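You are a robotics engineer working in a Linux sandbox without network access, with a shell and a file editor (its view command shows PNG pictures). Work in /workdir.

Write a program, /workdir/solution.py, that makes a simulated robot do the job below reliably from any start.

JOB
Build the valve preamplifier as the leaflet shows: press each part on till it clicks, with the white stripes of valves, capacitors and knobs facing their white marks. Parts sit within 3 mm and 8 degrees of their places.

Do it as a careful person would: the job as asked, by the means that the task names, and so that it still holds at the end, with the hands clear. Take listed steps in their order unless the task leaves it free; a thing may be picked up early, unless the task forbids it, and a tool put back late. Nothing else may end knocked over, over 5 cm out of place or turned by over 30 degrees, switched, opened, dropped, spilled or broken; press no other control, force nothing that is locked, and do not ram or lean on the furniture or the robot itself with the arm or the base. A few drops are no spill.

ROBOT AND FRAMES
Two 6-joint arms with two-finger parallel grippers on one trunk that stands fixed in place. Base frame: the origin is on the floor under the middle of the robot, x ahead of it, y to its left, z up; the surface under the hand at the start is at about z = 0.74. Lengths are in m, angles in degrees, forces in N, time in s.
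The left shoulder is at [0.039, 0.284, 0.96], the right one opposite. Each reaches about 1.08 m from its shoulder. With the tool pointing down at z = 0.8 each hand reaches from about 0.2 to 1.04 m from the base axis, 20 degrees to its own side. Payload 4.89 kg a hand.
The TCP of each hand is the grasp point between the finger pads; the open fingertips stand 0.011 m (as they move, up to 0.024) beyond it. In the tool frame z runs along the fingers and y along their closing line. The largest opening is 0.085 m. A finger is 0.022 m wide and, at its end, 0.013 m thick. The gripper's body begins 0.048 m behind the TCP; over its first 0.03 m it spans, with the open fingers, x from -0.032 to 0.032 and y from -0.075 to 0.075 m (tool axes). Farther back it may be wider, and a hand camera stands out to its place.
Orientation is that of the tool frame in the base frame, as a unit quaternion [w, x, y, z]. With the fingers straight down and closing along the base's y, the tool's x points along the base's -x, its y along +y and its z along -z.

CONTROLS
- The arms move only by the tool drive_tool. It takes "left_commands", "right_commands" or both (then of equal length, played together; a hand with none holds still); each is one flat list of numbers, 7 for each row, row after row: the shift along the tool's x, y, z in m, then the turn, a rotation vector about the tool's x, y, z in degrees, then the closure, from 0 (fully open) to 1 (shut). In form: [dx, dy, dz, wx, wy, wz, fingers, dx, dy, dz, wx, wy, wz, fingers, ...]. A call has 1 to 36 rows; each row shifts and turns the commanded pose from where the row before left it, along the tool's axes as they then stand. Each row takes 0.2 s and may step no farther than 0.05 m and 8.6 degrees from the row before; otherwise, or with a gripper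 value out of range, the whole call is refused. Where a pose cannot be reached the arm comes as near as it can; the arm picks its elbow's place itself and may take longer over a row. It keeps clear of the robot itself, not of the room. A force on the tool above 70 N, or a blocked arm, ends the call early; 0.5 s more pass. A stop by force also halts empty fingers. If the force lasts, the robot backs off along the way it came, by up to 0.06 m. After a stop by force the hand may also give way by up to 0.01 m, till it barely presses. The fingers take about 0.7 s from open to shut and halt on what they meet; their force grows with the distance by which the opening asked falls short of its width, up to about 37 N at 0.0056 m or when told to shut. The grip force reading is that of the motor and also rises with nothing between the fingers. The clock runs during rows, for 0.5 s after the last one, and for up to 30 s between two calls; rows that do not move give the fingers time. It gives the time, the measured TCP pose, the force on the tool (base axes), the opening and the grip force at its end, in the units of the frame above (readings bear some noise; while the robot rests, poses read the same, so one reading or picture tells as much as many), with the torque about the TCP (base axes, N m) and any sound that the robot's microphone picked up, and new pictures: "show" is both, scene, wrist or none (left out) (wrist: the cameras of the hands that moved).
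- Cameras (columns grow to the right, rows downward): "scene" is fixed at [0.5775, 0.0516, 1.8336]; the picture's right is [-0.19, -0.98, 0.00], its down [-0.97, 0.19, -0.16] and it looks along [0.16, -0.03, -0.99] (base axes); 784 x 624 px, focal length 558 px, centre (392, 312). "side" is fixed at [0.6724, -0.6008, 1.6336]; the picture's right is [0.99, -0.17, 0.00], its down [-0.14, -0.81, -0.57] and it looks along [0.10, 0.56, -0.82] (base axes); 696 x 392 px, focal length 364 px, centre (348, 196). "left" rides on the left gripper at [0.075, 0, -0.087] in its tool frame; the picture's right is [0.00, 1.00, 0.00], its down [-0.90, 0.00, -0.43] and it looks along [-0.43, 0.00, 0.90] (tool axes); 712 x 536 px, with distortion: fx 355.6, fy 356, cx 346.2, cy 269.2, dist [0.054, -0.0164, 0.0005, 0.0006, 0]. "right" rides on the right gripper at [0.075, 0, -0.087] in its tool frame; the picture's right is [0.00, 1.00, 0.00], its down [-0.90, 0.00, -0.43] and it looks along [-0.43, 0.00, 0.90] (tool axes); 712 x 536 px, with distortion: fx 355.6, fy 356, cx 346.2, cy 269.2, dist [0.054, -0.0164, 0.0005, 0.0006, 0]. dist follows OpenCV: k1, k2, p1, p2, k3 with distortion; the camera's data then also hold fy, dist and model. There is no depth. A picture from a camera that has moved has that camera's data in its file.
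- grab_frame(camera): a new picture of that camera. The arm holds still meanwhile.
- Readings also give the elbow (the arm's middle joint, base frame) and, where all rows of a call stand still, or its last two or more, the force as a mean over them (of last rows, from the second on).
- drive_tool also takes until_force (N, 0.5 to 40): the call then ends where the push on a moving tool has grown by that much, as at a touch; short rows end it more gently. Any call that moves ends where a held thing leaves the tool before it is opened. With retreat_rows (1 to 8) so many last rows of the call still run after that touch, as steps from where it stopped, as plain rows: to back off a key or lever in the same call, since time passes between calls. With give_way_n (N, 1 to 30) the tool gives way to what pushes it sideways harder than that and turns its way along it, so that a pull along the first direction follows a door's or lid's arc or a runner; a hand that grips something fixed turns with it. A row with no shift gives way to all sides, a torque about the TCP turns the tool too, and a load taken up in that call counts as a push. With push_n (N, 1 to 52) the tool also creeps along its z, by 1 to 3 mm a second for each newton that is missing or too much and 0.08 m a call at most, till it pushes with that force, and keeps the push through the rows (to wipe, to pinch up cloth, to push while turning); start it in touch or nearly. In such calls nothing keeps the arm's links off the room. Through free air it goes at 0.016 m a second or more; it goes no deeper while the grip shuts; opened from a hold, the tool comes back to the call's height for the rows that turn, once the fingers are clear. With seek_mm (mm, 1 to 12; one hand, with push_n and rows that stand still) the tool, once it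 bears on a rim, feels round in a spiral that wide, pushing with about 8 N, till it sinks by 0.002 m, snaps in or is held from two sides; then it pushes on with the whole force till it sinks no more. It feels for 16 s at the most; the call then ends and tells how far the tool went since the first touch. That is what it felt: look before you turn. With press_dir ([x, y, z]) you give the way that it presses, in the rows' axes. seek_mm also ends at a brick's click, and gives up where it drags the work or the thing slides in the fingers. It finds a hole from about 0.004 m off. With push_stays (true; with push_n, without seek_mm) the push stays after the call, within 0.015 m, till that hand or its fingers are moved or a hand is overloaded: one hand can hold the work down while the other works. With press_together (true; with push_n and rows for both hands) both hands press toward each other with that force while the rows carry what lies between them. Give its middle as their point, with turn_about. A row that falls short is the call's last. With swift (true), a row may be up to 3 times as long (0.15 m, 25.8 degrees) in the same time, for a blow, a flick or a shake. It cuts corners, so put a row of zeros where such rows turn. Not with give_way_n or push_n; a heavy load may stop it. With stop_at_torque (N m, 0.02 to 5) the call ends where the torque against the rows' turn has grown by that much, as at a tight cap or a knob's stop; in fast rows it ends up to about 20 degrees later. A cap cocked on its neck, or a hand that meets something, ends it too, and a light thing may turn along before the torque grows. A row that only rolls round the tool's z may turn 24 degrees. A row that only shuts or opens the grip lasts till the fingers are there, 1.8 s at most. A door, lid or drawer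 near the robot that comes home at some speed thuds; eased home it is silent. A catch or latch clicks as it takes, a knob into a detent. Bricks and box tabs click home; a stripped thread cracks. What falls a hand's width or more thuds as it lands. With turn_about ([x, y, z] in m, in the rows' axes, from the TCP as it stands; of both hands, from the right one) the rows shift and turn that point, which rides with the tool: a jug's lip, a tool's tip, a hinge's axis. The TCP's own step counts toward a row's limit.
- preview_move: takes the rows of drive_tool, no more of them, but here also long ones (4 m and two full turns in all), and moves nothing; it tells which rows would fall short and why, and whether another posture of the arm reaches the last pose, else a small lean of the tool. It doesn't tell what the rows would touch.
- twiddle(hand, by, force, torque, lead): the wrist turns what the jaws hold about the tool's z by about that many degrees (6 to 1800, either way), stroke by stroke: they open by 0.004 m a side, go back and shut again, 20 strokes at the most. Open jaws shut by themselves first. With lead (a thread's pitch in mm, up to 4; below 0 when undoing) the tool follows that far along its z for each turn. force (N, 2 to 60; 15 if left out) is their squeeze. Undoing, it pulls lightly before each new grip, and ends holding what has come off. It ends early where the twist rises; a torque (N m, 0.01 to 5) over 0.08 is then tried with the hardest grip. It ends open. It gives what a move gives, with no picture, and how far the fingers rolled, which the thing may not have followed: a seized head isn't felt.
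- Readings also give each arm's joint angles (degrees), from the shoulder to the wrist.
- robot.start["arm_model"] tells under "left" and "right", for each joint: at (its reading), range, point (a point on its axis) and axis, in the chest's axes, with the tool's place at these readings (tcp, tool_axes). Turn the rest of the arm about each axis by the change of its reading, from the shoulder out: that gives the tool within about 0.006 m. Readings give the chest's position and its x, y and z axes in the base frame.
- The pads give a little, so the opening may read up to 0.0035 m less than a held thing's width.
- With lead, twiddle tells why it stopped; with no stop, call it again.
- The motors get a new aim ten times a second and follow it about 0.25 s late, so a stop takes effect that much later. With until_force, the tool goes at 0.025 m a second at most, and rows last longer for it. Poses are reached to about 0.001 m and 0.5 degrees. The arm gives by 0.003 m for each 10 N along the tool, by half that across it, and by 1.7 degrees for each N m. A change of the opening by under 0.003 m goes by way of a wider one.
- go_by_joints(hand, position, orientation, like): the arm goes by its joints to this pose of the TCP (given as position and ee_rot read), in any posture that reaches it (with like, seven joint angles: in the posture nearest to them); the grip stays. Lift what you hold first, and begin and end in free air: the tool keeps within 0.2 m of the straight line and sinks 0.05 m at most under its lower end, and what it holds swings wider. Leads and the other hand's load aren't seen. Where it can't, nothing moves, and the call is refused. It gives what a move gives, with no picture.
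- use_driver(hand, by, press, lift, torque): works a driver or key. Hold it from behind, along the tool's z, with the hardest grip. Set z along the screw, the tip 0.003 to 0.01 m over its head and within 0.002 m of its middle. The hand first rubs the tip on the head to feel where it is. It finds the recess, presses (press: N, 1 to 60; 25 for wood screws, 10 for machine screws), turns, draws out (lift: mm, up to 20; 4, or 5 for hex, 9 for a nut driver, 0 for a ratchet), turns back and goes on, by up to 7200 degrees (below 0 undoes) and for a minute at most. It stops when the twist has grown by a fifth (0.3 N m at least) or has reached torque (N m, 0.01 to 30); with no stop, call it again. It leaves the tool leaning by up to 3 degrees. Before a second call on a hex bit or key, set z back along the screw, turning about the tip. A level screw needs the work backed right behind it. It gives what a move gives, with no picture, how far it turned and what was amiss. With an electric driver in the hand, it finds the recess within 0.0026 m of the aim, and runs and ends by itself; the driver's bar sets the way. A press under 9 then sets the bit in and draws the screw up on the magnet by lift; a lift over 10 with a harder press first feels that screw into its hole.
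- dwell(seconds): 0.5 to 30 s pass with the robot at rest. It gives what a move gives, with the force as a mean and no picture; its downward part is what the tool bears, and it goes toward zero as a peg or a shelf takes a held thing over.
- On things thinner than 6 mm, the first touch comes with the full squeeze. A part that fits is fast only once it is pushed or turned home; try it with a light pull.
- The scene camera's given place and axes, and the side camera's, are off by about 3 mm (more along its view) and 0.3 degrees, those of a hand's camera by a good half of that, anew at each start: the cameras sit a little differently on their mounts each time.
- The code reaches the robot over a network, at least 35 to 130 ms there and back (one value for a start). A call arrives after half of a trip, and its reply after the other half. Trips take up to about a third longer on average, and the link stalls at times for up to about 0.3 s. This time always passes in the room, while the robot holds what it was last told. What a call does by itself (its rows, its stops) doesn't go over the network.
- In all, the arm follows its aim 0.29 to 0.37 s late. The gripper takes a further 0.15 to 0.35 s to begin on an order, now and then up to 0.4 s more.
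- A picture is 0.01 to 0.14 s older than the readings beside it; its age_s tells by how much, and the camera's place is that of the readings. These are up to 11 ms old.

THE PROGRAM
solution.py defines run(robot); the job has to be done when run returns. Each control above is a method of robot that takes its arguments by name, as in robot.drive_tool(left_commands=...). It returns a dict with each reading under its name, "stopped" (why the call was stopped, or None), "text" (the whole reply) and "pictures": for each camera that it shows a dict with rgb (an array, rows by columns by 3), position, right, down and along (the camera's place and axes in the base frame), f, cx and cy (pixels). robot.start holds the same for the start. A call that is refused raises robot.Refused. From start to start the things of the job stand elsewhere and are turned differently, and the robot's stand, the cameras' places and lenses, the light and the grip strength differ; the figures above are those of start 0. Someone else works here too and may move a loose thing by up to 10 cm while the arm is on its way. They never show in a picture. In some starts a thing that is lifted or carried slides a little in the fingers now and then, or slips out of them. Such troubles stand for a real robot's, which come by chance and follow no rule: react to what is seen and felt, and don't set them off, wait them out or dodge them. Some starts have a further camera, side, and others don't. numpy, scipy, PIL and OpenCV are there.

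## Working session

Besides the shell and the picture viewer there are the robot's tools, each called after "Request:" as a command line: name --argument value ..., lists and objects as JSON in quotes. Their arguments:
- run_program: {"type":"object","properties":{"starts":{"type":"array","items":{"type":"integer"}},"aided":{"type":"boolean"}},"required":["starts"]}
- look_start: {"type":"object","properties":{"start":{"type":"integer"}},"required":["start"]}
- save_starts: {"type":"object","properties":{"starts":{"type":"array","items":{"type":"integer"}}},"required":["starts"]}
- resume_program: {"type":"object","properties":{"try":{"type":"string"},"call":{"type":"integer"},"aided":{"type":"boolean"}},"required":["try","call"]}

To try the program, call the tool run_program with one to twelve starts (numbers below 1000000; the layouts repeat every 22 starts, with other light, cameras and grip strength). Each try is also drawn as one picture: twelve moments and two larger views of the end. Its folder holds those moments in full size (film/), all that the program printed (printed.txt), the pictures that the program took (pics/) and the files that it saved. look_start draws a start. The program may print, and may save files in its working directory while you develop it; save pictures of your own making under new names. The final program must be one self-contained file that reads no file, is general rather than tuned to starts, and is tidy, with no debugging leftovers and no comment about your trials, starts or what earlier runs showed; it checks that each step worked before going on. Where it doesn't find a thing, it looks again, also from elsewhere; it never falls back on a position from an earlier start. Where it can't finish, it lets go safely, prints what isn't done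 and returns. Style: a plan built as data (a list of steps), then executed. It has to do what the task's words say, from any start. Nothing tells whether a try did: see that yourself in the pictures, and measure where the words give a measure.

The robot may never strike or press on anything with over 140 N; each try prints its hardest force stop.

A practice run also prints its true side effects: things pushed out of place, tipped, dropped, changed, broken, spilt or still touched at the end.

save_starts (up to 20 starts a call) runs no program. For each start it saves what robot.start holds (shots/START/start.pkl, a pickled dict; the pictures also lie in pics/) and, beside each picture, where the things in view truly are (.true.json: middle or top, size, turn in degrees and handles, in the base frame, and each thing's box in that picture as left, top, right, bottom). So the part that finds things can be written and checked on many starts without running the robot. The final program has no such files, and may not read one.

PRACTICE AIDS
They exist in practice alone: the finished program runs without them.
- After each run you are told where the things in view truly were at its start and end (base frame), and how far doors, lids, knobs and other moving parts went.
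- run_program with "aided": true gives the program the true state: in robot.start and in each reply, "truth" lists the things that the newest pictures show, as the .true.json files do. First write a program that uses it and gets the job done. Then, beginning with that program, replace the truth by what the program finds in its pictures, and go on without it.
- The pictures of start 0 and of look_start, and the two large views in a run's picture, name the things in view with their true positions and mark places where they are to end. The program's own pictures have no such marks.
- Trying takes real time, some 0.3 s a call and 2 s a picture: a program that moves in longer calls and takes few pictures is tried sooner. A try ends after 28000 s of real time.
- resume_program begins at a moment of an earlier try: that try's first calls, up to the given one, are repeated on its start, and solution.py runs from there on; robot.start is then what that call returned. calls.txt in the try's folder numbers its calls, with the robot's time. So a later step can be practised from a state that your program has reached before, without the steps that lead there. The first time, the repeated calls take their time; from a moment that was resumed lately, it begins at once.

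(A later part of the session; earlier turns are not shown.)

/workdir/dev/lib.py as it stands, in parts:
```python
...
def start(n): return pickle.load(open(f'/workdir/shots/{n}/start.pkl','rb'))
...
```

```bash
cd /workdir; cat src/s6_planner.py; cat dev/lib.py dev/ed.py dev/t_plan.py dev/t_big.py
```

```text
# ------------------------------------------------------------------ choosing grips and routes

HOVER = 0.10          # the hand comes down on a place from this high, and leaves it so
SLACK = 0.009         # the fingers open by this much more than a part is wide
REGRIP = 3.0          # the cost of setting a part down on the way


@dataclass(frozen=True)
class Grip:
    tool: np.ndarray       # the tool's pose in the part's frame
    width: float


@dataclass(frozen=True)
class Leg:
    """One carry: from where a part is to its seat, or to a resting place on the way there."""
    part: Thing
    hand: str
    grip: Grip
    goal: np.ndarray
    is_last: bool
    cost: float


def side_grips(kind):
    """Grips across a part, with the pads flat on its sides: (tool pose in its frame, width, cost)."""
    azimuths = range(0, 360, 15 if kind.is_round else 90)
    for (height, depth, cost), azimuth, tilt in itertools.product(kind.grips, azimuths, range(-135, 136, 15)):
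        width, rotation = 2 * kind.half[azimuth % 180 == 0], turn(Z, azimuth) @ DOWNWARD @ turn(Y, tilt)
        yield (pose_at(height * Z + (depth - fingertip(width)) * rotation[:, 2], rotation), width,
               cost + 0.5 * min(abs(tilt) / 45.0, 2.0) ** 2)


def end_grips(kind):
    """Grips on both ends of a lying part, for one that has no room at its sides."""
    width = kind.height + kind.pins
    for (depth, cost), lean, flip, aside in itertools.product(((0.008, 4.0), (0.005, 4.5), (0.002, 6.0)),
                                                              np.arange(-60.0, 61.0, 5.0), (1, -1), (-0.003, 0.0, 0.003)):
        rotation = np.stack([cross(flip * Z, radial(lean)), flip * Z, radial(lean)], axis=1)
        offset = rotation @ [aside, 0.0, depth - fingertip(width)]
        yield pose_at((kind.height - width / 2) * Z + offset, rotation), width, cost + 200.0 * abs(aside)


@lru_cache(maxsize=None)
def grips_of(kind):
    """All grips that leave the part clear of the gripper's links, as arrays of tool poses, widths and costs."""
    body, grips = Solid(np.eye(4), kind.half, 0.0, kind.height, kind.is_round), []
    for tool, width, cost in itertools.chain(side_grips(kind), end_grips(kind) if kind is CAPACITOR else ()):
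        centres, radii = hand_balls(round(width, 3), round(fingertip(width), 4))
        behind = centres[:, 2] < fingertip(width) - 0.040
        if np.min(body.distance(apply(tool, centres[behind])) - radii[behind]) > 0.0005:
            grips.append((tool, width, cost))
    return tuple(np.array(column) for column in zip(*grips))


def access_costs(hand, tools, width, solids, own):
    """What it costs to come down to each tool pose with open fingers; infinite where the hand cannot."""
    costs = np.full(len(tools), np.inf)
    lifts = np.array([0.0, HOVER, 0.02, 0.05])
    alive = np.nonzero(tools[:, 2, 2] < -0.15)[0]
    for lift in lifts[:2]:
        alive = alive[within_limits(inverse_kinematics(hand, shifted(tools[alive], lift * Z)))]
    costs[alive] = 0.0
    for lift in lifts:
        if not len(alive):
            break
        poses = shifted(tools[alive], lift * Z)
        joints = inverse_kinematics(hand, poses)
        centres, radii = robot_balls(hand, poses, joints, width + SLACK, fingertip(width))
        is_pad = radii == 0.0
        gaps = np.minimum(clearance(centres[:, is_pad], radii[is_pad], solids, 0.008),
                          clearance(centres[:, ~is_pad], radii[~is_pad], solids, 0.011) - 0.003)
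        cost = 3.0 * (1.0 - gaps / 0.008) ** 2 + 0.04 * np.maximum(30.0 - joints[:, 2], 0.0) + 0.002 * np.abs(joints[:, 5])
        cost[(gaps < 0.0015) | (clearance(centres, radii, own, 0.001) < 0.001)] = np.inf
        costs[alive] = np.maximum(costs[alive], cost)
        alive = alive[np.isfinite(cost)]
    return costs


def grip_costs(kind, poses, solids):
    """The cost of each grip of each hand on a part at each of these poses, which differ only in yaw."""
    grips, widths, _ = grips_of(kind)
    costs = np.full((len(poses), len(SIDES), len(grips)), np.inf)
    own = Thing(kind, poses[0]).solids() if len(poses) == 1 or (kind.is_round and poses[0][2, 2] > 0.98) else ()
    for width in np.unique(widths):
        chosen = widths == width
        tools = (np.array(poses)[:, None] @ grips[chosen]).reshape(-1, 4, 4)
        keys = np.round(tools[:, :3].reshape(-1, 12), 4) @ np.sqrt(np.arange(2.0, 14.0)) ** np.pi
        _, firsts, copies = np.unique(keys, return_index=True, return_inverse=True)
        for index, hand in enumerate(SIDES):
            costs[:, index, chosen] = access_costs(hand, tools[firsts], width, solids, own)[copies].reshape(len(poses), -1)
    return costs.reshape(len(poses), -1)


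def level_spin(part):
    """The spin that makes a lying round part's y level, so that one of its grips is level too."""
    return bearing(-part.pose[2, :3]) if part.kind.is_round and abs(part.pose[2, 2]) < 0.98 else 0.0


def pick_costs(part, solids):
    return grip_costs(part.kind, [spun(part.pose, level_spin(part))], solids)[0] + np.tile(grips_of(part.kind)[2], len(SIDES))


def free_spots(bench, solids, count=8):
    """Roomy places on the bare table, well apart and away from its edge."""
    grid = np.array([(x, y, TABLE) for x in np.arange(0.62, 0.92, 0.02) for y in np.arange(-0.56, 0.57, 0.02)])
    inside = np.array([cv2.pointPolygonTest(bench.table, (x, y), True) for x, y, _ in grid])
    discs = bench.overview.project(grid[:, None] + np.vstack([0.045 * RING[::6], 0.02 * RING[::12]]))
    is_bare = (np.all(sample(bench.overview.likeness('green'), discs) < 0.5, axis=1)
               & np.all((discs > 0) & (discs < bench.overview.size), axis=(1, 2)))
    room = np.min([solid.distance(grid + 0.01 * Z) for solid in solids], axis=0)
    merit = np.minimum(room, 0.085) - 0.25 * (grid[:, 0] - 0.62) - 0.04 * np.abs(grid[:, 1])
    merit[(inside < 0.06) | ~is_bare | (room < 0.045)] = -np.inf
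    spots = []
    while len(spots) < count and np.isfinite(merit.max()):
        spots.append(grid[merit.argmax()])
        merit[length(grid - spots[-1]) < 0.11] = -np.inf
    return spots


def resting_places(bench, part, solids):
    """Groups of poses in which a part can be set down; those of a group differ only in yaw."""
    kind, yaws = part.kind, turn(Z, np.arange(0.0, 360.0, 15.0))
    spots = free_spots(bench, solids)
    if kind is CAPACITOR:
        feet = [hole for hole, (_, _, radius) in zip(holes_of(bench.board), BOARD_HOLES)
                if radius < kind.half[0] - 0.001 and all(solid.distance(hole + 0.026 * Z) > 0.02 for solid in solids)]
    else:
        feet = [spot + kind.pins * Z for spot in spots]
    groups = [pose_at(foot, yaws) for foot in feet]
    if not part.is_upright:
        lying = yaws @ turn(Y, 90.0)
        groups += [pose_at(spot + kind.half[0] * Z - lying[:, :, 2] * kind.height / 2, lying) for spot in spots]
    return groups


def plan_leg(bench, part, step, bound=np.inf, is_early=False):
    """The first carry of the cheapest route to the step's seat; None if there is none under the bound.

    A part that is moved early only goes to a place where the finished build would leave it in reach.
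    """
    kind, spin, solids = part.kind, level_spin(part), bench.solids(part)
    grips, widths, own_costs = grips_of(kind)
    own_costs, start = np.tile(own_costs, len(SIDES)), pick_costs(part, solids)
    if start.min() >= bound:
        return None
    seats = spun(bench.seat(step), [spin] if kind.is_marked else np.arange(0.0, 360.0, 15.0))
    seat_costs = grip_costs(kind, seats, solids)
    finish = seat_costs.min(axis=0)
    direct = finish if (part.knows_face or not kind.is_marked) and not is_early else np.full(len(start), np.inf)
    via, places, rests = np.full(len(start), np.inf), np.zeros((0, 4, 4)), np.zeros((0, len(start)))
    ideal = start.min() + REGRIP + np.min(own_costs + finish)
    if is_early:
        solids = solids + part.solids() + solids_of(Thing(later.kind, bench.seat(later)) for later in PLAN)
    for group in resting_places(bench, part, solids) if ideal < min(bound, np.min(start + direct)) else ():
        places, rests = np.concatenate([places, group]), np.vstack([rests, grip_costs(kind, group, solids)])
        extra = REGRIP + 2.0 * (places[:, 2, 2] < 0.9)
        if kind.is_marked and not part.knows_face:
            extra = extra + 0.7 * (1.0 + places[:, 0, 0])
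        for _ in range(3):
            totals = rests + (extra + np.min(rests + own_costs + np.minimum(finish, via), axis=1))[:, None]
            via = totals.min(axis=0)
        if np.min(start + via) < ideal + 1.5 + 0.01 * len(places):
            break
    costs = start + np.minimum(direct, via)
    best = np.argmin(costs)
    if costs[best] >= bound:
        return None
    hand, index = divmod(best, len(grips))
    is_last = direct[best] <= via[best]
    goal = seats[seat_costs[:, best].argmin()] if is_last else places[totals[:, best].argmin()]
    grip = Grip(spun(np.eye(4), spin) @ grips[index], widths[index])
    return Leg(part, list(SIDES)[hand], grip, spun(goal, -spin), is_last, costs[best])


def best_leg(bench, parts, step):
    best = None
    for part in sorted(parts, key=lambda part: (not part.is_upright, part.setbacks)):
        leg = plan_leg(bench, part, step, best.cost + 2.0 * (best.part.setbacks - part.setbacks) if best else np.inf)
        best = leg or best
    return best


def early_leg(bench, part):
    step = next(step for step in PLAN if step.kind is part.kind and step not in bench.done)
    return plan_leg(bench, part, step, is_early=True)


def shut_in_by(bench, step, chosen):
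    """The loose parts that would be much harder to grip with this step done."""
    newcomer = Thing(step.kind, bench.seat(step))
    for part in bench.loose:
        if part is not chosen and length(part.centre - newcomer.centre) < 0.25:
            solids = bench.solids(part, chosen)
            if pick_costs(part, solids + newcomer.solids()).min() > max(pick_costs(part, solids).min() + 1.5, 3.5):
                yield part


def in_the_way_of(bench, part):
    """The loose parts round one that cannot be gripped, the nearest first."""
    others = [other for other in bench.loose if other is not part and length(other.centre - part.centre) < 0.16]
    if not np.isfinite(pick_costs(part, bench.solids(part, *others)).min()):
        return []
    return sorted(others, key=lambda other: (pick_costs(part, bench.solids(part, other)).min(),
                                             length(other.centre - part.centre)))


# ------------------------------------------------------------------ choosing where to look from

LOOK_TURNS = np.array([turn(Z, yaw) @ DOWNWARD @ turn(Y, tilt) @ turn(X, lean) for yaw in range(0, 360, 20)
                       for tilt in range(-75, 31, 15) for lean in (-25, 0, 25)])
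LOW_AIR = Solid(pose_at([1.0, 0.0, TABLE]), (0.45, 1.0), 0.0, 0.07)      # where an unknown thing might stand


def look_poses(hand, target, distances, solids):
    """Tool poses from which the hand's camera looks at a point: poses, joint angles and the camera's places."""
    tools = np.concatenate([pose_at(target - LOOK_TURNS @ (CAMERA_SEAT + distance * CAMERA_AXIS), LOOK_TURNS)
                            for distance in distances])
    joints = inverse_kinematics(hand, tools)
    usable = within_limits(joints) & (joints[:, 2] > 20.0)
    if usable.any():
        usable[usable] = clearance(*robot_balls(hand, tools[usable], joints[usable], FULL_OPENING), [*solids, LOW_AIR]) > 0.02
    tools = tools[usable]
    return tools, joints[usable], tools[:, :3, 3] + tools[:, :3, :3] @ CAMERA_SEAT


def open_questions(part):
    """Points of a part, with their normals, whose sight would tell what is still unknown about it."""
    kind, points, normals = part.kind, [], []
    if not part.knows_top and kind not in (VALVE, SHIELD):
        points += [kind.height * Z, 0.0 * Z] * 6
        normals += [Z, -Z] * 6
    if not part.knows_face and kind.is_marked:
        if kind in (RED_KNOB, BLACK_KNOB) or (kind is CAPACITOR and part.is_upright):
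            sides, height = [Z], kind.height
        else:
            sides, height = unseen_sides(part) if kind.is_round else [X, -X], 0.011 if kind is VALVE else 0.03
        points += [height * Z + side * [*kind.half, 0.0] for side in sides]
        normals += list(sides)
    points, normals = np.reshape(points, (-1, 3)), np.reshape(normals, (-1, 3))
    return apply(part.pose, points + 0.001 * normals), normals @ part.pose[:3, :3].T


def unseen_sides(part):
    """Directions round a part, in its frame, from which it has not yet been searched for its stripe."""
    sides = RING[::2]
    if not part.blank_sides:
        return sides
    return sides[(sides @ part.pose[:3, :3].T @ np.transpose(part.blank_sides)).max(axis=1) < np.cos(np.radians(4.0))]


def plan_look(bench, part, postures, tried):
    """The hand and tool pose that best show a part and what is unknown about it; None if none would help."""
    solids = bench.solids(part)
    near = [solid for solid in solids if solid.distance(part.centre) < 0.12]
    points, normals = open_questions(part)
    skin = part.solids()[0].skin(0.03)
    best = None
    for hand, (posture, is_active) in postures.items():
        tools, joints, eyes = look_poses(hand, part.centre, (0.17, 0.21, 0.25), solids + part.solids())
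        ways = unit(eyes[:, None] - points)
        telling = ramp(np.sum(ways * normals, axis=-1), 0.3, 0.6)
        effort = (np.abs(joints - posture).max(axis=1) / 150.0 + 0.6 * (not is_active)
                  + 10.0 * length(eyes - part.centre) + 1.5 * (1.0 - unit(eyes - part.centre)[:, 2]))
        for eye in tried:
            effort += 5.0 * ramp(-angle_between(eyes - part.centre, eye - part.centre), -35.0, -10.0)
        gains = 10.0 * telling.sum(axis=1) / max(telling.shape[1], 1)
        for index in np.argsort(effort - gains)[:120]:
            if best and gains[index] - effort[index] < best[0]:
                break
            hidden = np.zeros(len(points) + len(skin), bool)
            for solid in near:
                hidden |= solid.hides(eyes[index], np.vstack([points, skin + 0.002 * Z]))
            gain = 10.0 * (telling[index] @ ~hidden[:len(points)]) / max(len(points), 1)
            merit = gain - effort[index] - 6.0 * hidden[len(points):].mean()
            if (gain > 0.5 or part.seen_from > CLOSE) and (best is None or merit > best[0]):
                best = merit, hand, tools[index], eyes[index]
    return best and best[1:]


# ------------------------------------------------------------------ paths through free air

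def smoothstep(value):
    value = np.clip(value, 0.0, 1.0)
    return value * value * (3.0 - 2.0 * value)


def plan_path(hand, start, goal, width, solids, load=None):
    """Tool poses from one pose to another, by the joints, raised or drawn in where things are in the way."""
    first, last = inverse_kinematics(hand, start), inverse_kinematics(hand, goal)
    share, best = np.linspace(0.0, 1.0, 61)[:, None], None
    for rise, draw in ((0, 0), (3, 0), (6, 0), (10, 0), (5, 15), (15, 0), (10, 30), (20, 20)):
        delay = 0.12 if rise else 0.0
        detour = np.array([0.0, -rise - 0.55 * draw, draw, -rise + 0.45 * draw, 0.0, 0.0])
        joints = (first + (last - first) * smoothstep((share - delay) / (1.0 - 2.0 * delay))
                  + detour * smoothstep(np.minimum(share, 1.0 - share) / 0.3))
        tools = forward_kinematics(hand, joints)[0]
        centres, radii = robot_balls(hand, tools, joints, width)
        if load is not None:
            centres = np.concatenate([centres, load @ np.swapaxes(tools[:, :3, :3], 1, 2) + tools[:, None, :3, 3]], axis=1)
            radii = np.concatenate([radii, np.zeros(len(load))])
        gaps = clearance(centres, radii, [*solids, LOW_AIR])
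        shortfall = min(0.02, gaps[0] - 0.002, gaps[-1] - 0.002) - gaps.min()
        if best is None or shortfall < best[0]:
            best = shortfall, joints, clearance(centres, radii, solids)[1:].min() - min(gaps[0], 0.002)
        if shortfall <= 0.0:
            break
    if best[2] < 0.0:
        raise Setback('there is no free way for the arm')
    return best[1]
"""dev helper: loads src/*.py into one namespace"""
import glob,pickle,json,sys,types
import numpy as np
sys.path.insert(0,'/workdir/dev')
S=types.ModuleType('S'); sys.modules['S']=S
for f in sorted(glob.glob('/workdir/src/s*.py')):
    exec(compile(open(f).read(),f,'exec'),S.__dict__)
def start(n): return pickle.load(open(f'/workdir/shots/{n}/start.pkl','rb'))
def truth(n):
    out={}
    for f in glob.glob(f'/workdir/shots/{n}/pics/*.true.json'):
        for t in json.load(open(f))['things']: out[(t['name'],tuple(t['centre']))]=t
    return list(out.values())
def sub(p,a,b,n=1):
    p='/workdir/src/'+[f for f in __import__('os').listdir('/workdir/src') if f.startswith(p)][0]
    s=open(p).read(); assert a in s,(p,a); assert n==0 or s.count(a)==n,(p,a,s.count(a)); open(p,'w').write(s.replace(a,b))
def block(p,start,end,new):
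    p='/workdir/src/'+[f for f in __import__('os').listdir('/workdir/src') if f.startswith(p)][0]
    s=open(p).read(); i=s.index(start); j=s.index(end,i+1) if end else len(s); open(p,'w').write(s[:i]+new+s[j:])
from t_parts import *
import os
def true_bench(n):
    f=f'/tmp/bench{n}.pkl'
    if os.path.exists(f): d=pickle.load(open(f,'rb'))
    else:
        v=scene_view(start(n)); b=S.Bench(); b.find_furnishings(v); b.observe(v)
        d=dict(c=b.chassis.pose,b=b.board.pose,l=b.leaflet.pose,t=b.table,p=[(t.kind.name,t.pose) for t in b.loose]); pickle.dump(d,open(f,'wb'))
    b=S.Bench(); b.overview=scene_view(start(n)); b.table=d['t']; b.leaflet=S.Thing(S.LEAFLET,d['l']); T=both(n)
    c=[t for t in T if t['name']=='preamp chassis'][0]
    b.chassis=S.Thing(S.CHASSIS,S.pose_at([*c['centre'][:2],.74],S.turn(S.Z,c['yaw']))); off=b.chassis.pose[:3,3]-d['c'][:3,3]
    bo=[t for t in T if t['name']=='valve board']
    b.board=S.Thing(S.BOARD,S.pose_at([*bo[0]['centre'][:2],.74],S.turn(S.Z,bo[0]['yaw']+90)) if bo else S.shifted(d['b'],off))
    tr=[t for t in T if t['name']=='transformer']
    for t in T:
        ks=[k for k in S.KINDS if NAME[k]==t['name']]
        if not ks: continue
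        k=ks[0]
        if len(ks)>1:
            seen=[(np.hypot(*(p[:2,3]-t['centre'][:2])),nm) for nm,p in d['p'] if 'transformer' in nm]
            dd,nm=min(seen); k=[q for q in ks if (q.name==nm)==(dd<.03)][0]
        R=S.turn(S.Z,t['yaw']+(90 if 'knob' in k.name else -90))
        if t['tilt']>20: R=R@S.turn(S.Y,t['tilt'])@S.turn(S.Z,90)
        th=S.Thing(k,S.pose_at(np.array(t['centre'])-R[:,2]*(k.height-k.pins)/2,R),.2,True,True)
        if abs(t['tilt']-90)<3: th.pose[2,3]=.74+k.half[0]
        b.loose.append(th)
    return b
def desc(leg):
    g=leg.grip.tool; tilt=S.angle_between(g[:3,2],-S.Z)
    return '%s%s%s'%(leg.hand[0],round(tilt) if abs(g[2,1])<.5 else 'E','' if leg.is_last else ('u' if leg.goal[2,2]>.9 else 'L'))
if __name__=='__main__':
  for n in map(int,sys.argv[1:]):
    b=true_bench(n); out=[]; t0=time.time(); legs=0
    for step in S.PLAN:
        o=[]; cand=[p for p in b.loose if p.kind is step.kind]
        for i in range(7):
            leg=S.best_leg(b,cand,step)
            movers=[q for p in cand for q in S.in_the_way_of(b,p)] if not leg else S.shut_in_by(b,step,leg.part) if leg.is_last else []
            e=next(filter(None,(S.early_leg(b,q) for q in movers)),None)
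            if e:
                o.append('[%s %s %.1f]'%(e.part.kind.name[:5],desc(e),S.pick_costs(e.part,b.solids(e.part)).min())); e.part.pose=e.goal; legs+=1; continue
            if not leg:
                o.append('FAIL(%s)'%(' '.join('start %s'%p.centre.round(2) if not np.isfinite(S.pick_costs(p,b.solids(p)).min()) else 'seat' if not np.isfinite(S.grip_costs(p.kind,[b.seat(step)],b.solids(p)).min()) else 'route' for p in cand))); break
            legs+=1
            o.append(desc(leg)+('*%d'%leg.cost if len(o)==0 and leg.cost>11 else '')); cand=[leg.part]
            if leg.is_last: break
            leg.part.pose=leg.goal
        if cand: b.loose.remove(cand[0])
        b.done.append(step); out.append('>'.join(o))
    print(n,legs,' '.join(x for x in out if len(x)>3),round(time.time()-t0),flush=True)
from lib import *
import cv2,time
from mont import mont
def scene_view(s,cam='scene'):
    v=S.View(s['pictures'][cam])
    for h in S.SIDES:
        q=np.delete(s[h+'_joint angles'],2)[None]; T=S.forward_kinematics(h,q)[0]
        c,r=S.robot_balls(h,T,q,.085)
        for p,rad in zip(c[0],r):
            cv2.circle(v.usable,tuple(v.project(p).round().astype(int).tolist()),int((rad+.015)*v.scale(p)),0,-1)
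    return v
def draw(im,v,t,col,k=1):
    o=S.Outline(v,t.kind,t.pose)
    for p in (o.pixels+.5)*k: cv2.circle(im,(int(p[0]),int(p[1])),0 if k==1 and t.kind in S.KINDS else 1,col,-1)
if __name__=='__main__':
  ims=[]
  for n in range(40):
    s=start(n); v=scene_view(s); t0=time.time()
    L=S.find_leaflet(v); C=S.find_slab(v,S.CHASSIS); B=S.find_slab(v,S.BOARD,C.solids())
    T={t['name']:t for t in truth(n)}
    c=T.get('preamp chassis'); b=T.get('valve board')
    e=lambda th,t,o:(((th.pose[:2,3]-t['centre'][:2])*1e3).round(0).tolist(),round(float(S.wrapped(S.bearing(th.pose[:3,0])-t['yaw']-o)),1)) if th and t else (th is not None)
    print(n,e(C,c,0),e(B,b,90),L and L.pose[:2,3].round(2),round(time.time()-t0,1))
    im=s['pictures']['scene']['rgb'][...,::-1].copy()
    im[S.table_mask(v)<.5]//=2
    for t in (L,C,B):
        if t: draw(im,v,t,(0,255,0))
    ims.append(im)
  mont([ims[i] for i in (3,8,11,17,24,31)],3,'/workdir/v/o.png',640)
```

View /workdir/start0/pics/000_scene.png

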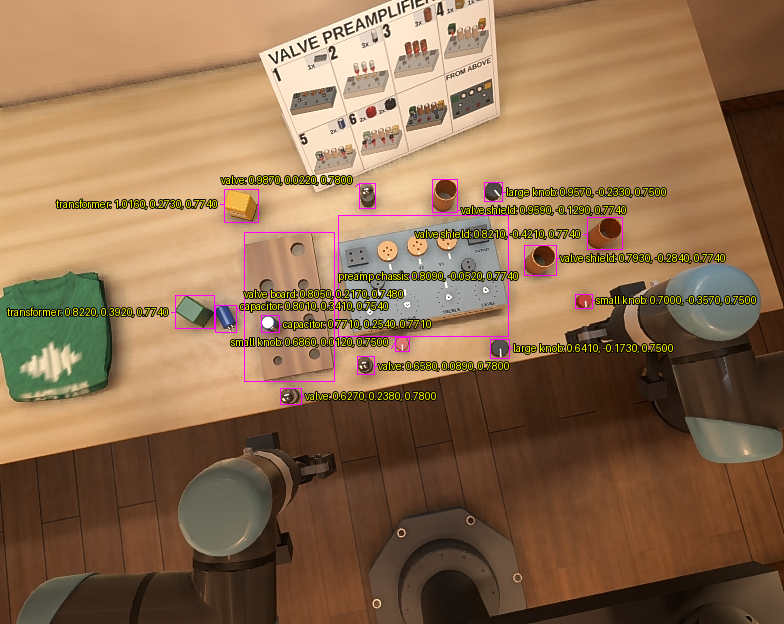

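```bash
cd /workdir; ls dev runs; cat dev/xlib.py; cat dev/x4.py; cat dev/t_w.py; cat runs/007_start8/printed.txt | head -60
```

```text
dev:
ba0.py
cal0.pkl
cam.py
colstat.py
ed.py
kin.py
lib.py
mont.py
t_big.py
t_f.py
t_parts.py
t_plan.py
t_w.py
x1.py
x2.py
x3.py
x4.py
xch.py
xlib.py

runs:
003_start0
004_start0
005_start8
006_start8
007_start8
import numpy as np, pickle, time
from scipy.spatial.transform import Rotation as Rot
def quat_R(q): return Rot.from_quat([q[1],q[2],q[3],q[0]]).as_matrix()
def Rz(d): return Rot.from_euler('z',d,degrees=True).as_matrix()
def Ry(d): return Rot.from_euler('y',d,degrees=True).as_matrix()
def Rx(d): return Rot.from_euler('x',d,degrees=True).as_matrix()
DOWN=np.diag([-1.,1,-1])
CAM=np.array([0.075,0,-0.087]); ALONG=np.array([-0.4307,0,0.9025])
class X:
    def __init__(s,robot):
        s.r=robot; s.last=robot.start; s.grip={'left':0.,'right':0.}; s.n=0
        for h in s.grip: s.grip[h]=0. if s.last[h+'_width']>0.08 else 1.
    def pose(s,h): return np.array(s.last[h+'_position']),quat_R(s.last[h+'_ee_rot'])
    def rows(s,h,p,R,grip=None,step=0.04,turn=8.,nmin=1):
        p0,R0=s.pose(h)
        if R is None: R=R0
        rv=Rot.from_matrix(R0.T@R).as_rotvec(degrees=True)
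        n=max(nmin,int(np.ceil(np.linalg.norm(p-p0)/step)),int(np.ceil(np.linalg.norm(rv)/turn)))
        out=[];Rc=R0
        if grip is not None: s.grip[h]=grip
        for i in range(n):
            out.append(list(Rc.T@(p-p0)/n)+list(rv/n)+[s.grip[h]])
            Rc=Rc@Rot.from_rotvec(rv/n,degrees=True).as_matrix()
        return out
    def drive(s,h,rows,**k):
        for i in range(0,len(rows),36):
            s.last=s.r.drive_tool(**{h+'_commands':[float(v) for r in rows[i:i+36] for v in r]},**k)
            if s.last['stopped']: print('STOP',s.last['stopped']); break
        return s.last
    def move(s,h,p,R=None,grip=None,step=0.04,turn=8.,nmin=1,**k):
        p=np.array(p,float)
        return s.drive(h,s.rows(h,p,R,grip,step,turn,nmin),**k)
    def still(s,h,n=1,grip=None,**k):
        if grip is not None: s.grip[h]=grip
        return s.drive(h,[[0]*6+[s.grip[h]]]*n,**k)
    def snap(s,c):
        r=s.r.grab_frame(camera=c); return r
    def look(s,h,target,R,dist):
        p=np.array(target)-R@ALONG*dist-R@CAM
        s.move(h,p,R); 
        print('look',np.round(p,4),s.last[h+'_position'],s.last[h+'_joint angles'])
        return s.snap(h)
class X2(X):
    def __init__(s,robot):
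        X.__init__(s,robot); s.cmd={h:X.pose(s,h) for h in SIDE}
    def meas(s,h): return X.pose(s,h)
    def pose(s,h): return s.cmd[h]
    def drive(s,h,rows,**k):
        for i in range(0,len(rows),36):
            s.last=s.r.drive_tool(**{h+'_commands':[float(v) for r in rows[i:i+36] for v in r]},**k)
            p,R=s.cmd[h]
            for r in rows[i:i+36]: p=p+R@np.array(r[:3]); R=R@Rot.from_rotvec(r[3:6],degrees=True).as_matrix()
            pm,Rm=s.meas(h); far=np.linalg.norm(p-s.cmd[h][0])
            s.cmd[h]=(p,R)
            if s.last['stopped'] or 'push_n' in k or far>0.05: s.cmd[h]=(pm,Rm)
            if s.last['stopped']: print('STOP',s.last['stopped'][:150]); break
        return s.last
def run(robot):
    x=X2(robot); D=[]; H=['right']; t0=time.time()
    def snap(c,tag):
        r=x.snap(c); D.append((tag,r['pictures'][c],{k:v for k,v in x.last.items() if k not in('pictures','truth','text','arm_model')},r.get('truth'))); return r['pictures'][c]
    def pr(tag,ref=None):
        h=H[0]; l=x.last; p,R=x.meas(h)
        print(tag,'' if ref is None else ((p-ref)*1e3).round(1),'e',((p-x.cmd[h][0])*1e3).round(1),Rot.from_matrix(R@x.cmd[h][1].T).as_rotvec(degrees=True).round(1),l[h+'_width'],l[h+'_contact_force'],(l['stopped'] or '')[:400 if 'seek' in tag else 8],l.get('heard',''),l['clock'])
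        if 'seek' in tag: print([ln for ln in l['text'].split('\n') if not ln.startswith(('left_','right_','chest','clock'))])
    def find(name,near):
        return min((t for t in robot.start['truth'] if t['name']==name),key=lambda t:np.hypot(t['centre'][0]-near[0],t['centre'][1]-near[1]))
    def show(tag,hand,other,pos):
        s=SIDE[other]; a=-75*s
        Rl=Rz(a)@DOWN@Ry(-64.5)
        qmove(x,hand,np.array(pos),Rz(a)@DOWN)
        cam=np.array(pos)+[0,0,-0.025]-Rz(a)@np.array([0.19,0,0]); qmove(x,other,cam-Rl@CAM,Rl)
        x.still(other); snap(other,tag+'_side0'); snap(hand,tag+'_own')
        qmove(x,hand,np.array(pos),Rz(a+90*s)@DOWN); x.still(other); snap(other,tag+'_side90')
        qmove(x,hand,np.array(pos),Rz(a+180*s)@DOWN@Ry(-50)); x.still(other); snap(other,tag+'_under')
        qmove(x,hand,np.array(pos),DOWN)
        qmove(x,other,np.array([0.55,0.35*s,1.05]),DOWN)
    def pick(p,Rg,w,tag):
        h=H[0]; qmove(x,h,p+[0,0,.1],Rg,grip=clos(w)); snap(h,'pre_'+tag)
        x.move(h,p,Rg); pr('down',p); x.still(h,grip=1.); pr('shut',p); x.move(h,p+[0,0,.14],Rg)
    def release(w):
        h=H[0]; x.still(h,grip=clos(w)); pr('open'); x.move(h,x.pose(h)[0]+[0,0,.1],None); pr('away')
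    h='right'
    c=find('preamp chassis',(0,0)); ch=np.array([c['centre'][0]-.002,c['centre'][1],c['yaw']])
    V=[]
    for yaw,tilt,d,loc in ((0,-5,.24,(0,0)),(110,0,.22,(0.05,-.02)),(-120,0,.22,(0.05,-.02))):
        R=Rz(yaw)@DOWN@Ry(tilt); qmove(x,h,viewpose(W(ch,[*loc,.055]),R,d),R);  V.append(snap(h,'cal'))
    m,ch=calib(V,ch)
    t=find('valve',(0.65,-0.05)); Rg=Rz((t['yaw']+270)%360-180)@DOWN
    pick(np.array([*t['centre'][:2],0.74+0.050]),Rg,.05,'valve')
    Rt=Rz(ch[2]+90)@DOWN; goal=W(ch,[0,.0539,.0685-.011+.050]); 
    qmove(x,h,goal+[0,0,.06],Rt); x.move(h,goal+[0,0,.013],Rt); pr('above',goal)
    x.still(h,push_n=20,seek_mm=5); pr('seek valve',goal); x.still(h); pr('after',goal)
    release(.045); snap(h,'valve_done')
    t=find('valve shield',(0.72,-0.39)); pick(np.array([*t['centre'][:2],0.74+0.066]),Rz(0)@DOWN,.06,'shield')
    show('shield',h,'left',[0.66,-0.05,0.98])
    Rt=Rz(ch[2]+180)@DOWN; goal=W(ch,[0,.0539,.055+.066])
    qmove(x,h,goal+[0,0,.1],Rt); snap(h,'shield_above')
    for z in (80,70,60,40,20,16,14,12,10,8,6,4,2,0,-2,-4,-6):
        x.move(h,goal+[0,0,z*1e-3],Rt); pr('shield %d'%z,goal)
        if x.last.get('heard') or x.last['right_contact_force'][2]>22: break
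    x.still(h); pr('still',goal); snap(h,'shield_in'); release(.06); snap(h,'shield_done')
    for name,near,sx,off in (('small knob',(0.64,-0.2),.040,0),('large knob',(0.665,-0.48),.112,.0025)):
        t=find(name,near); pick(np.array([*t['centre'][:2],0.74+0.028]),Rz((t['yaw']+270)%360-180)@DOWN,.055,name)
        if not off: show('knob',h,'left',[0.66,-0.05,0.98])
        Rt=Rz(ch[2]+90)@DOWN; goal=W(ch,[sx,-.0539,.055+.028])
        qmove(x,h,goal+[0,0,.1],Rt); snap(h,name+'_above')
        if off:
            x.move(h,goal+[off,0,.017],Rt); x.still(h,push_n=20,seek_mm=5); pr('seek knob',goal)
        else:
          for z in (18,14,12,10,8,6,4,2,0,-2,-4,-6):
            x.move(h,goal+[0,0,z*1e-3],Rt); pr('knob %d'%z,goal)
            if x.last.get('heard') or x.last['right_contact_force'][2]>22: break
        snap(h,name+'_in'); release(.05); snap(h,name+'_done')
    qmove(x,h,np.array([0.55,-0.4,1.05]),DOWN)
    h=H[0]='left'
    t=find('transformer',(0.93,0.27)); Rg=Rz(t['yaw']+180)@DOWN; p=np.array([*t['centre'][:2],0.74+0.05]); pick(p,Rg,.058,'T')
    show('T',h,'right',[0.66,0.05,0.98])
    Rt=Rz(ch[2]+180)@DOWN; goal=W(ch,[-.118,.0539,.0685-.011+.050])
    print(ik(h,goal+[0,0,.03],Rt))
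    qmove(x,h,goal+[0,0,.1],Rt@Ry(0)) if 0 else None
    qmove(x,h,goal+[0,0,.04],Rt); snap(h,'T_above'); x.move(h,goal+[0,0,.013],Rt); x.move(h,goal+[0,0,.013],Rt); pr('above',goal)
    x.move(h,goal+[0,0,-.008],Rt,step=.002,until_force=18); pr('T push',goal)
    if not x.last.get('heard'): x.still(h,push_n=22,seek_mm=4); pr('seek T',goal)
    snap(h,'T_in'); x.still(h,grip=clos(.05)); x.move(h,goal+[0,0,.045],Rt); qmove(x,h,np.array([.7,.1,1.0]),Rt); snap(h,'T_done')
    pickle.dump((D,m,ch),open('d.pkl','wb')); print('real',time.time()-t0)
    t=find('capacitor',(0.783,0.23)); R=Rz(-20)@DOWN; qmove(x,h,viewpose(t['centre'],R,.17),R); snap(h,'C_lying'); print(robot.start['truth'][9:11])
    pickle.dump((D,m,ch),open('d.pkl','wb'))
from t_parts import *
from scipy.spatial.transform import Rotation as Rot
def tool_of(r,h): 
    q=r[h+'_ee_rot']; return S.pose_at(r[h+'_position'],Rot.from_quat([*q[1:],q[0]]).as_matrix())
def wview(p,r,m=np.zeros(6),wood=None):
    h=min(S.SIDES,key=lambda h:np.linalg.norm(np.array(r[h+'_position'])-p['position']))
    v=S.View(p,m,wood); v.screens=S.gripper_solids(tool_of(r,h),r[h+'_width']); return v,h
if __name__=='__main__':
    D,m0,ch=pickle.load(open('../runs/007_start8/d.pkl','rb'))
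    s=start(8); sv=scene_view(s); b=S.Bench(); b.find_furnishings(sv); b.observe(sv)
    V=[wview(p,r)[0] for t,p,r,_ in D[:3]]
    t0=time.time(); pose,m=S.fit_chassis(V,b.chassis.pose,b.solids(),reach=.016); print(pose[:2,3],S.bearing(pose[:3,0]),m*1e3,m0*1e3,ch,time.time()-t0)
    b.chassis.pose=pose; b.chassis.seen_from=.2
    wood=V[0].wood
    ims=[]
    for tag,p,r,tr in D:
        v,h=wview(p,r,m)
        if h=='left' and tag not in('pre_T','C_lying') or 'side' in tag or 'under' in tag: continue
        if h=='left': v.remount(np.zeros(6))
        c,_=S.fit_chassis([v],pose,b.solids(),m) if h=='right' else (None,0)
        out=[tag,(v.wood-wood).round(2),round(S.wood_colour(v.rgb)[1],2),None if c is None else ((c[:2,3]-pose[:2,3])*1e3).round(2)]
        if tag in('cal','pre_valve','pre_shield','pre_small knob','pre_large knob','pre_T','C_lying'):
            t0=time.time(); b.observe(v); out.append(round(time.time()-t0,1))
            im=cv2.resize(p['rgb'][...,::-1],None,fx=1,fy=1); mask=np.ones(im.shape[:2],np.uint8)
            for so in v.screens: v.blot(mask,so.corners())
            im[mask==0,0]=120
            for t in b.loose:
                if np.linalg.norm(t.centre-v.eye)<.38:
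                    draw(im,v,t,(0,255,0))
                    if t.knows_face: cv2.circle(im,tuple(v.project(S.apply(t.pose,[t.kind.half[0],0,.015])).round().astype(int).tolist()),3,(255,0,255),-1)
            ims.append(im)
        print(*out)
    mont(ims,3,'/workdir/v/o.png',640)
    T=both(8)
    for th in b.loose:
        t=min(T,key=lambda t:np.hypot(*(np.array(t['centre'][:2])-th.centre[:2])))
        print(th.kind.name,((th.centre-t['centre'])[:2]*1e3).round(1),round(th.seen_from,2),th.knows_top,th.knows_face,round(S.wrapped(S.bearing(th.pose[:3,0])-t['yaw']),1),len(th.blank_sides))
calib 163 0.07 [ 2.    0.34 -2.42] [-0.2   0.02 -0.19] [  0.783   -0.1558 -87.6265]
down [-0.7  0.8  0.6] e [0. 0. 0.] [0. 0. 0.] 0.0503 [-0.1, -0.3, -0.5]   23.5
shut [-0.9  0.8  0.4] e [-0.2  0.  -0.2] [-0.  -0.1 -0. ] 0.03 [-0.2, 0.4, -1.0]   24.9
above [-1.5 -0.7 12. ] e [-1.5 -0.7 -1. ] [-0.3  0.2 -0.1] 0.03 [0.9, 0.2, -1.6]   31.4
STOP stopped in row 1 (right hand): it sank and bears again, or is held from two sides; the commanded pose is now the measured one
seek valve [-1.6 -0.4  0. ] e [0. 0. 0.] [0. 0. 0.] 0.03 [-0.6, 0.4, 0.6] stopped in row 1 (right hand): it sank and bears again, or is held from two sides; the commanded pose is now the measured one snap 35.4
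["right joints allow a turn about the tool's z of: [160.0, -180.0]", 'the right tool went since the first touch: [0.0001, -0.0004, -0.0061]', 'heard: snap', 'stopped in row 1 (right hand): it sank and bears again, or is held from two sides; the commanded pose is now the measured one']
after [-1.6 -0.4  0. ] e [0. 0. 0.] [0. 0. 0.] 0.03 [-0.4, -0.4, 0.3]   36.4
open  e [ 0.1  0.2 -1.1] [0. 0. 0.] 0.0444 [0.4, -0.8, 0.9]   37.9
away  e [0. 0. 0.] [0. 0. 0.] 0.0444 [0.7, 0.1, -0.5]   39.3
down [-0.2 -0.5  0.4] e [0. 0. 0.] [0. 0. 0.] 0.0596 [0.1, 0.7, 0.2]   44.6
shut [-0.3 -0.7  0.5] e [-0.1 -0.2  0.1] [ 0.  -0.1 -0. ] 0.0441 [0.5, 0.0, 0.4]   46.8
shield 80 [ 0.9  0.4 80.4] e [0.9 0.4 0.4] [ 0.   0.  -0.1] 0.0441 [0.5, 0.4, -0.7]   90.3
shield 70 [-0.1  0.9 69.6] e [-0.1  0.9 -0.4] [ 0.   0.  -0.1] 0.0441 [0.6, -0.2, -1.3]   91.2
shield 60 [ 0.1 -0.2 59.6] e [ 0.1 -0.2 -0.4] [ 0.   0.  -0.1] 0.0441 [0.1, -0.1, -0.9]   92.2
shield 40 [ 1.   0.  39.5] e [ 1.   0.  -0.5] [ 0.   0.  -0.1] 0.0441 [0.2, -0.1, -1.2]   93.1
shield 20 [ 0.9  0.  18.7] e [ 0.9  0.  -1.3] [ 0.   0.  -0.1] 0.0441 [0.6, -0.4, -0.4]   94.1
shield 16 [ 1.1 -0.1 15.4] e [ 1.1 -0.1 -0.6] [ 0.   0.  -0.1] 0.0441 [-0.3, -0.5, 0.0]   95.0
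shield 14 [ 0.3  0.9 14.5] e [0.3 0.9 0.5] [ 0.   0.  -0.1] 0.0441 [0.0, 0.0, -0.9]   96.0
shield 12 [-0.1  0.4 12.5] e [-0.1  0.4  0.5] [-0.2  0.1  0.4] 0.0441 [-0.3, -0.3, 0.9]   97.0
shield 10 [0.5 0.2 9.7] e [ 0.5  0.2 -0.3] [-0.3  0.2  0.2] 0.0441 [-1.2, -0.5, -1.0]   98.0
shield 8 [0.3 0.1 8.8] e [0.3 0.1 0.8] [-0.2  0.1  0.2] 0.0441 [-1.0, -1.4, -0.6]   98.9
shield 6 [0.1 0.2 6.3] e [0.1 0.2 0.3] [-0.2  0.1  0.2] 0.0441 [0.3, 0.0, -0.1]   99.9
shield 4 [0.  0.6 4.4] e [0.  0.6 0.4] [-0.4  0.1  0.2] 0.0441 [-0.6, -2.1, -0.2]   100.8
shield 2 [-0.2  0.8  2.2] e [-0.2  0.8  0.2] [-0.2  0.1  0.2] 0.0441 [-1.2, -1.1, -0.7]   101.8
shield 0 [-0.2  0.7  0.4] e [-0.2  0.7  0.4] [-0.2  0.1  0.2] 0.0441 [-0.7, 0.3, 0.8]   102.8
shield -2 [-0.3 -0.1 -0.5] e [-0.3 -0.1  1.5] [-0.1  0.1  0.2] 0.0441 [-0.6, -2.7, 1.7]  snap 103.7
still [-0.3 -0.1 -0.5] e [-0.3 -0.1  1.5] [-0.2  0.1  0.2] 0.0441 [-1.6, -3.0, 1.9]   104.7
open  e [-0.3  0.4  0.2] [-0.2  0.1  0.2] 0.0601 [0.8, 0.8, 0.0]   106.1
away  e [0. 0. 0.] [0. 0. 0.] 0.0601 [-0.2, -0.3, -0.2]   107.5
down [1.1 0.3 0.5] e [0. 0. 0.] [0. 0. 0.] 0.0551 [0.4, -0.4, -0.2]   115.0
shut [1.1 0.2 0.4] e [ 0.  -0.1 -0.1] [ 0.1 -0.1 -0. ] 0.0261 [-0.3, 0.1, -0.4]   117.2
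knob 18 [-0.9  0.3 17.7] e [0. 0. 0.] [0. 0. 0.] 0.0261 [1.0, 0.3, -0.2]   157.1
knob 14 [ 0.2 -0.6 14. ] e [ 0.2 -0.6  0. ] [ 0.2  0.  -0.1] 0.0261 [-0.3, 0.1, 0.1]   158.0
knob 12 [ 0.2 -0.2 12.1] e [ 0.2 -0.2  0.1] [ 0.2  0.  -0.1] 0.0261 [-0.4, -0.2, -0.3]   159.0
knob 10 [ 0.2 -0.3  9.8] e [ 0.2 -0.3 -0.2] [ 0.2  0.  -0.1] 0.0261 [-0.9, 0.1, -0.3]   159.9
knob 8 [ 0.4 -0.2  7.9] e [ 0.4 -0.2 -0.1] [ 0.2  0.2 -0.1] 0.0261 [-2.8, 0.0, 0.0]   160.9
knob 6 [0.5 0.  6.2] e [0.5 0.  0.2] [ 0.2  0.2 -0.1] 0.0261 [-3.8, 0.7, 1.9]   161.8
knob 4 [ 0.6 -0.2  4.4] e [ 0.6 -0.2  0.4] [ 0.2  0.3 -0.1] 0.0261 [-4.6, -1.0, 1.4]   162.8
knob 2 [ 0.6 -0.1  2.3] e [ 0.6 -0.1  0.3] [ 0.2  0.3 -0.1] 0.0261 [-4.4, -0.2, 3.0]   163.7
knob 0 [0.3 0.2 1.4] e [0.3 0.2 1.4] [ 0.2  0.3 -0.1] 0.0261 [-6.0, -0.5, 5.4]  snap 164.7
open  e [0.3 0.2 1.4] [ 0.2  0.3 -0.1] 0.05 [0.7, -0.4, 1.4]   166.6
away  e [0. 0. 0.] [0. 0. 0.] 0.05 [-0.6, -0.2, 0.4]   167.9
down [ 0.5  0.7 -0.1] e [0. 0. 0.] [0. 0. 0.] 0.0553 [-0.2, -0.1, -0.1]   176.0
shut [ 0.6  0.6 -0.4] e [ 0.1 -0.1 -0.3] [0. 0. 0.] 0.0339 [-0.4, -0.6, 0.0]   178.0
STOP stopped in row 1 (right hand): it sank and bears again, or is held from two sides; the commanded pose is now the measured one
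seek knob [-0.9 -0.1 -1.3] e [0. 0. 0.] [0. 0. 0.] 0.0339 [1.0, -0.1, 1.8] stopped in row 1 (right hand): it sank and bears again, or is held from two sides; the commanded pose is now the measured one snap 192.9
["right joints allow a turn about the tool's z of: [170.0, -170.0]", 'the right tool went since the first touch: [-0.0022, 0.0004, -0.0148]', 'heard: snap', 'stopped in row 1 (right hand): it sank and bears again, or is held from two sides; the commanded pose is now the measured one']
open  e [ 0.   0.  -0.1] [-0.   0.1  0. ] 0.0501 [-0.8, 0.3, 0.1]   194.4
away  e [0. 0. 0.] [0. 0. 0.] 0.0501 [-0.1, -0.5, 0.3]   195.7
down [ 0.7  0.2 -1.6] e [0. 0. 0.] [0. 0. 0.] 0.0585 [0.0, -0.3, -0.9]   205.8
shut [ 0.4  0.2 -1.5] e [-0.3  0.   0.1] [ 0.  -0.1 -0.3] 0.0379 [-0.8, 0.1, 0.2]   207.8
[ 21.95681725  68.1300417   21.69646699  89.82650869  90.
 114.33026875]
above [ 0.5  0.6 13.6] e [0.5 0.6 0.6] [-0.2 -0.3  0.1] 0.0379 [0.3, 0.0, -2.2]   254.3
T push [-0.1  0.5 -1.8] e [-0.1  0.5  6.2] [-0.2 -0.2 -0.1] 0.0379 [-4.1, 0.6, 9.4]  snap 257.2
real 357.06343269348145
[{'name': 'capacitor', 'centre': [0.774, 0.27, 0.754], 'size': [0.027, 0.027, 0.053], 'yaw': -101.0, 'tilt': 90, 'foot_top_z': [0.736, 0.771]}, {'name': 'capacitor', 'centre': [0.783, 0.23, 0.754], 'size': [0.027, 0.027, 0.053], 'yaw': 75.0, 'tilt': 90, 'foot_top_z': [0.738, 0.769]}]
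```

```bash
cd /workdir; df -h . | tail -1; ls runs/007_start8/pics | head -8; head -12 runs/007_start8/calls.txt | cut -c1-220; cat runs/007_start8/pics/$(ls runs/007_start8/pics | grep json | sed -n 6p) | head -c 700; echo; python3 - <<'E'
import pickle
s=pickle.load(open('shots/0/start.pkl','rb')); print([k for k in s]); print(s['text'][-600:])
import numpy as np
from scipy.spatial.transform import Rotation as R
for n in (0,1,2,5,17):
    s=pickle.load(open(f'shots/{n}/start.pkl','rb'))
    for h in ('left','right'):
        q=s[h+'_ee_rot']; Rm=R.from_quat([*q[1:],q[0]]).as_matrix(); p=s['pictures'][h]
        print(n,h,s[h+'_position'],(Rm.T@(np.array(p['position'])-s[h+'_position'])).round(4),(Rm.T@p['along']).round(3),round(p['f']),s['chest position'])
E
```

```text
/dev/vda        252G  2.2G   79G   3% /
000_left.json
000_left.png
000_right.json
000_right.png
000_scene.json
000_scene.png
000_side.json
000_side.png
1 3.8 s drive_tool
2 3.9 s grab_frame
3 8.3 s drive_tool
4 8.5 s grab_frame
5 15.5 s drive_tool
6 15.5 s grab_frame
7 22.1 s drive_tool
8 22.1 s grab_frame
9 23.5 s drive_tool
10 24.9 s drive_tool
11 26.4 s drive_tool
12 30.2 s drive_tool
{"position": [0.7974, -0.2968, 0.9926], "right": [-0.9403, -0.3402, -0.0016], "down": [-0.3074, 0.8476, 0.4324], "along": [-0.1457, 0.4071, -0.9017], "f": 355.6, "cx": 346.2, "cy": 269.2, "fy": 356.0, "dist": [0.054, -0.0164, 0.0005, 0.0006, 0], "model": "radial", "age_s": 0.018}
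['stopped', 'text', 'clock', 'left_position', 'left_ee_rot', 'left_contact_force', 'left_wrist_torque', 'left_width', 'left_grasp_force', 'left_joint angles', 'left_elbow', 'right_position', 'right_ee_rot', 'right_contact_force', 'right_wrist_torque', 'right_width', 'right_grasp_force', 'right_joint angles', 'right_elbow', 'chest position', 'chest axes', 'pictures', 'arm_model']
: [-0.7, -0.4, -0.1]
left_wrist_torque: [0.0, 0.0, -0.02]
left_width: 0.0853
left_grasp_force: 0.1
left_joint angles: [8.8, 0.5, 0.0, 103.6, 104.1, 90.0, 8.7]
left_elbow: [0.0614, 0.4088, 1.3847]
right_position: [0.6139, -0.2775, 1.021]
right_ee_rot: [0.0, 0.0, 1.0, 0.0]
right_contact_force: [0.7, 0.0, -0.2]
right_wrist_torque: [0.0, 0.01, -0.04]
right_width: 0.0852
right_grasp_force: 0.1
right_joint angles: [0.9, 11.0, 0.0, 95.9, 106.9, 90.0, 0.9]
right_elbow: [0.1402, -0.4125, 1.379]
chest position: [0.0001, -0.0, 0.9601]
chest axes: [[1.0, -0.0004, 0.0], [0.0004, 1.0, 0.0], [0.0, 0.0, 1.0]]
0 left [0.5182, 0.2136, 1.0476] [ 0.074  -0.0001 -0.0873] [-0.431 -0.001  0.902] 356 [0.0001, -0.0, 0.9601]
0 right [0.6139, -0.2775, 1.021] [ 0.0751 -0.0002 -0.0868] [-0.431 -0.002  0.902] 356 [0.0001, -0.0, 0.9601]
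1 left [0.6755, 0.3394, 1.0319] [ 0.074   0.0007 -0.0875] [-0.431  0.     0.902] 356 [-0.0, 0.0, 0.9598]
1 right [0.5424, -0.1407, 1.0992] [ 0.0747 -0.0007 -0.0866] [-0.43   0.001  0.903] 356 [-0.0, 0.0, 0.9598]
2 left [0.638, 0.3053, 1.0308] [ 0.0758  0.0016 -0.0877] [-0.431 -0.001  0.902] 356 [-0.0001, -0.0, 0.9599]
2 right [0.5308, -0.1801, 1.0201] [ 0.0748  0.0002 -0.0865] [-0.431  0.     0.902] 356 [-0.0001, -0.0, 0.9599]
5 left [0.666, 0.2098, 1.0115] [ 0.0742 -0.0016 -0.0876] [-0.43  -0.001  0.903] 356 [-0.0001, -0.0001, 0.9599]
5 right [0.5736, -0.3467, 1.109] [ 0.0756 -0.0004 -0.0866] [-0.43  -0.001  0.903] 356 [-0.0001, -0.0001, 0.9599]
17 left [0.5967, 0.2304, 1.1066] [ 0.0763 -0.0002 -0.0877] [-0.43  -0.002  0.903] 356 [-0.0, 0.0001, 0.9601]
17 right [0.6214, -0.3375, 1.1079] [ 0.0755  0.0005 -0.0866] [-0.43  -0.002  0.903] 356 [-0.0, 0.0001, 0.9601]
```

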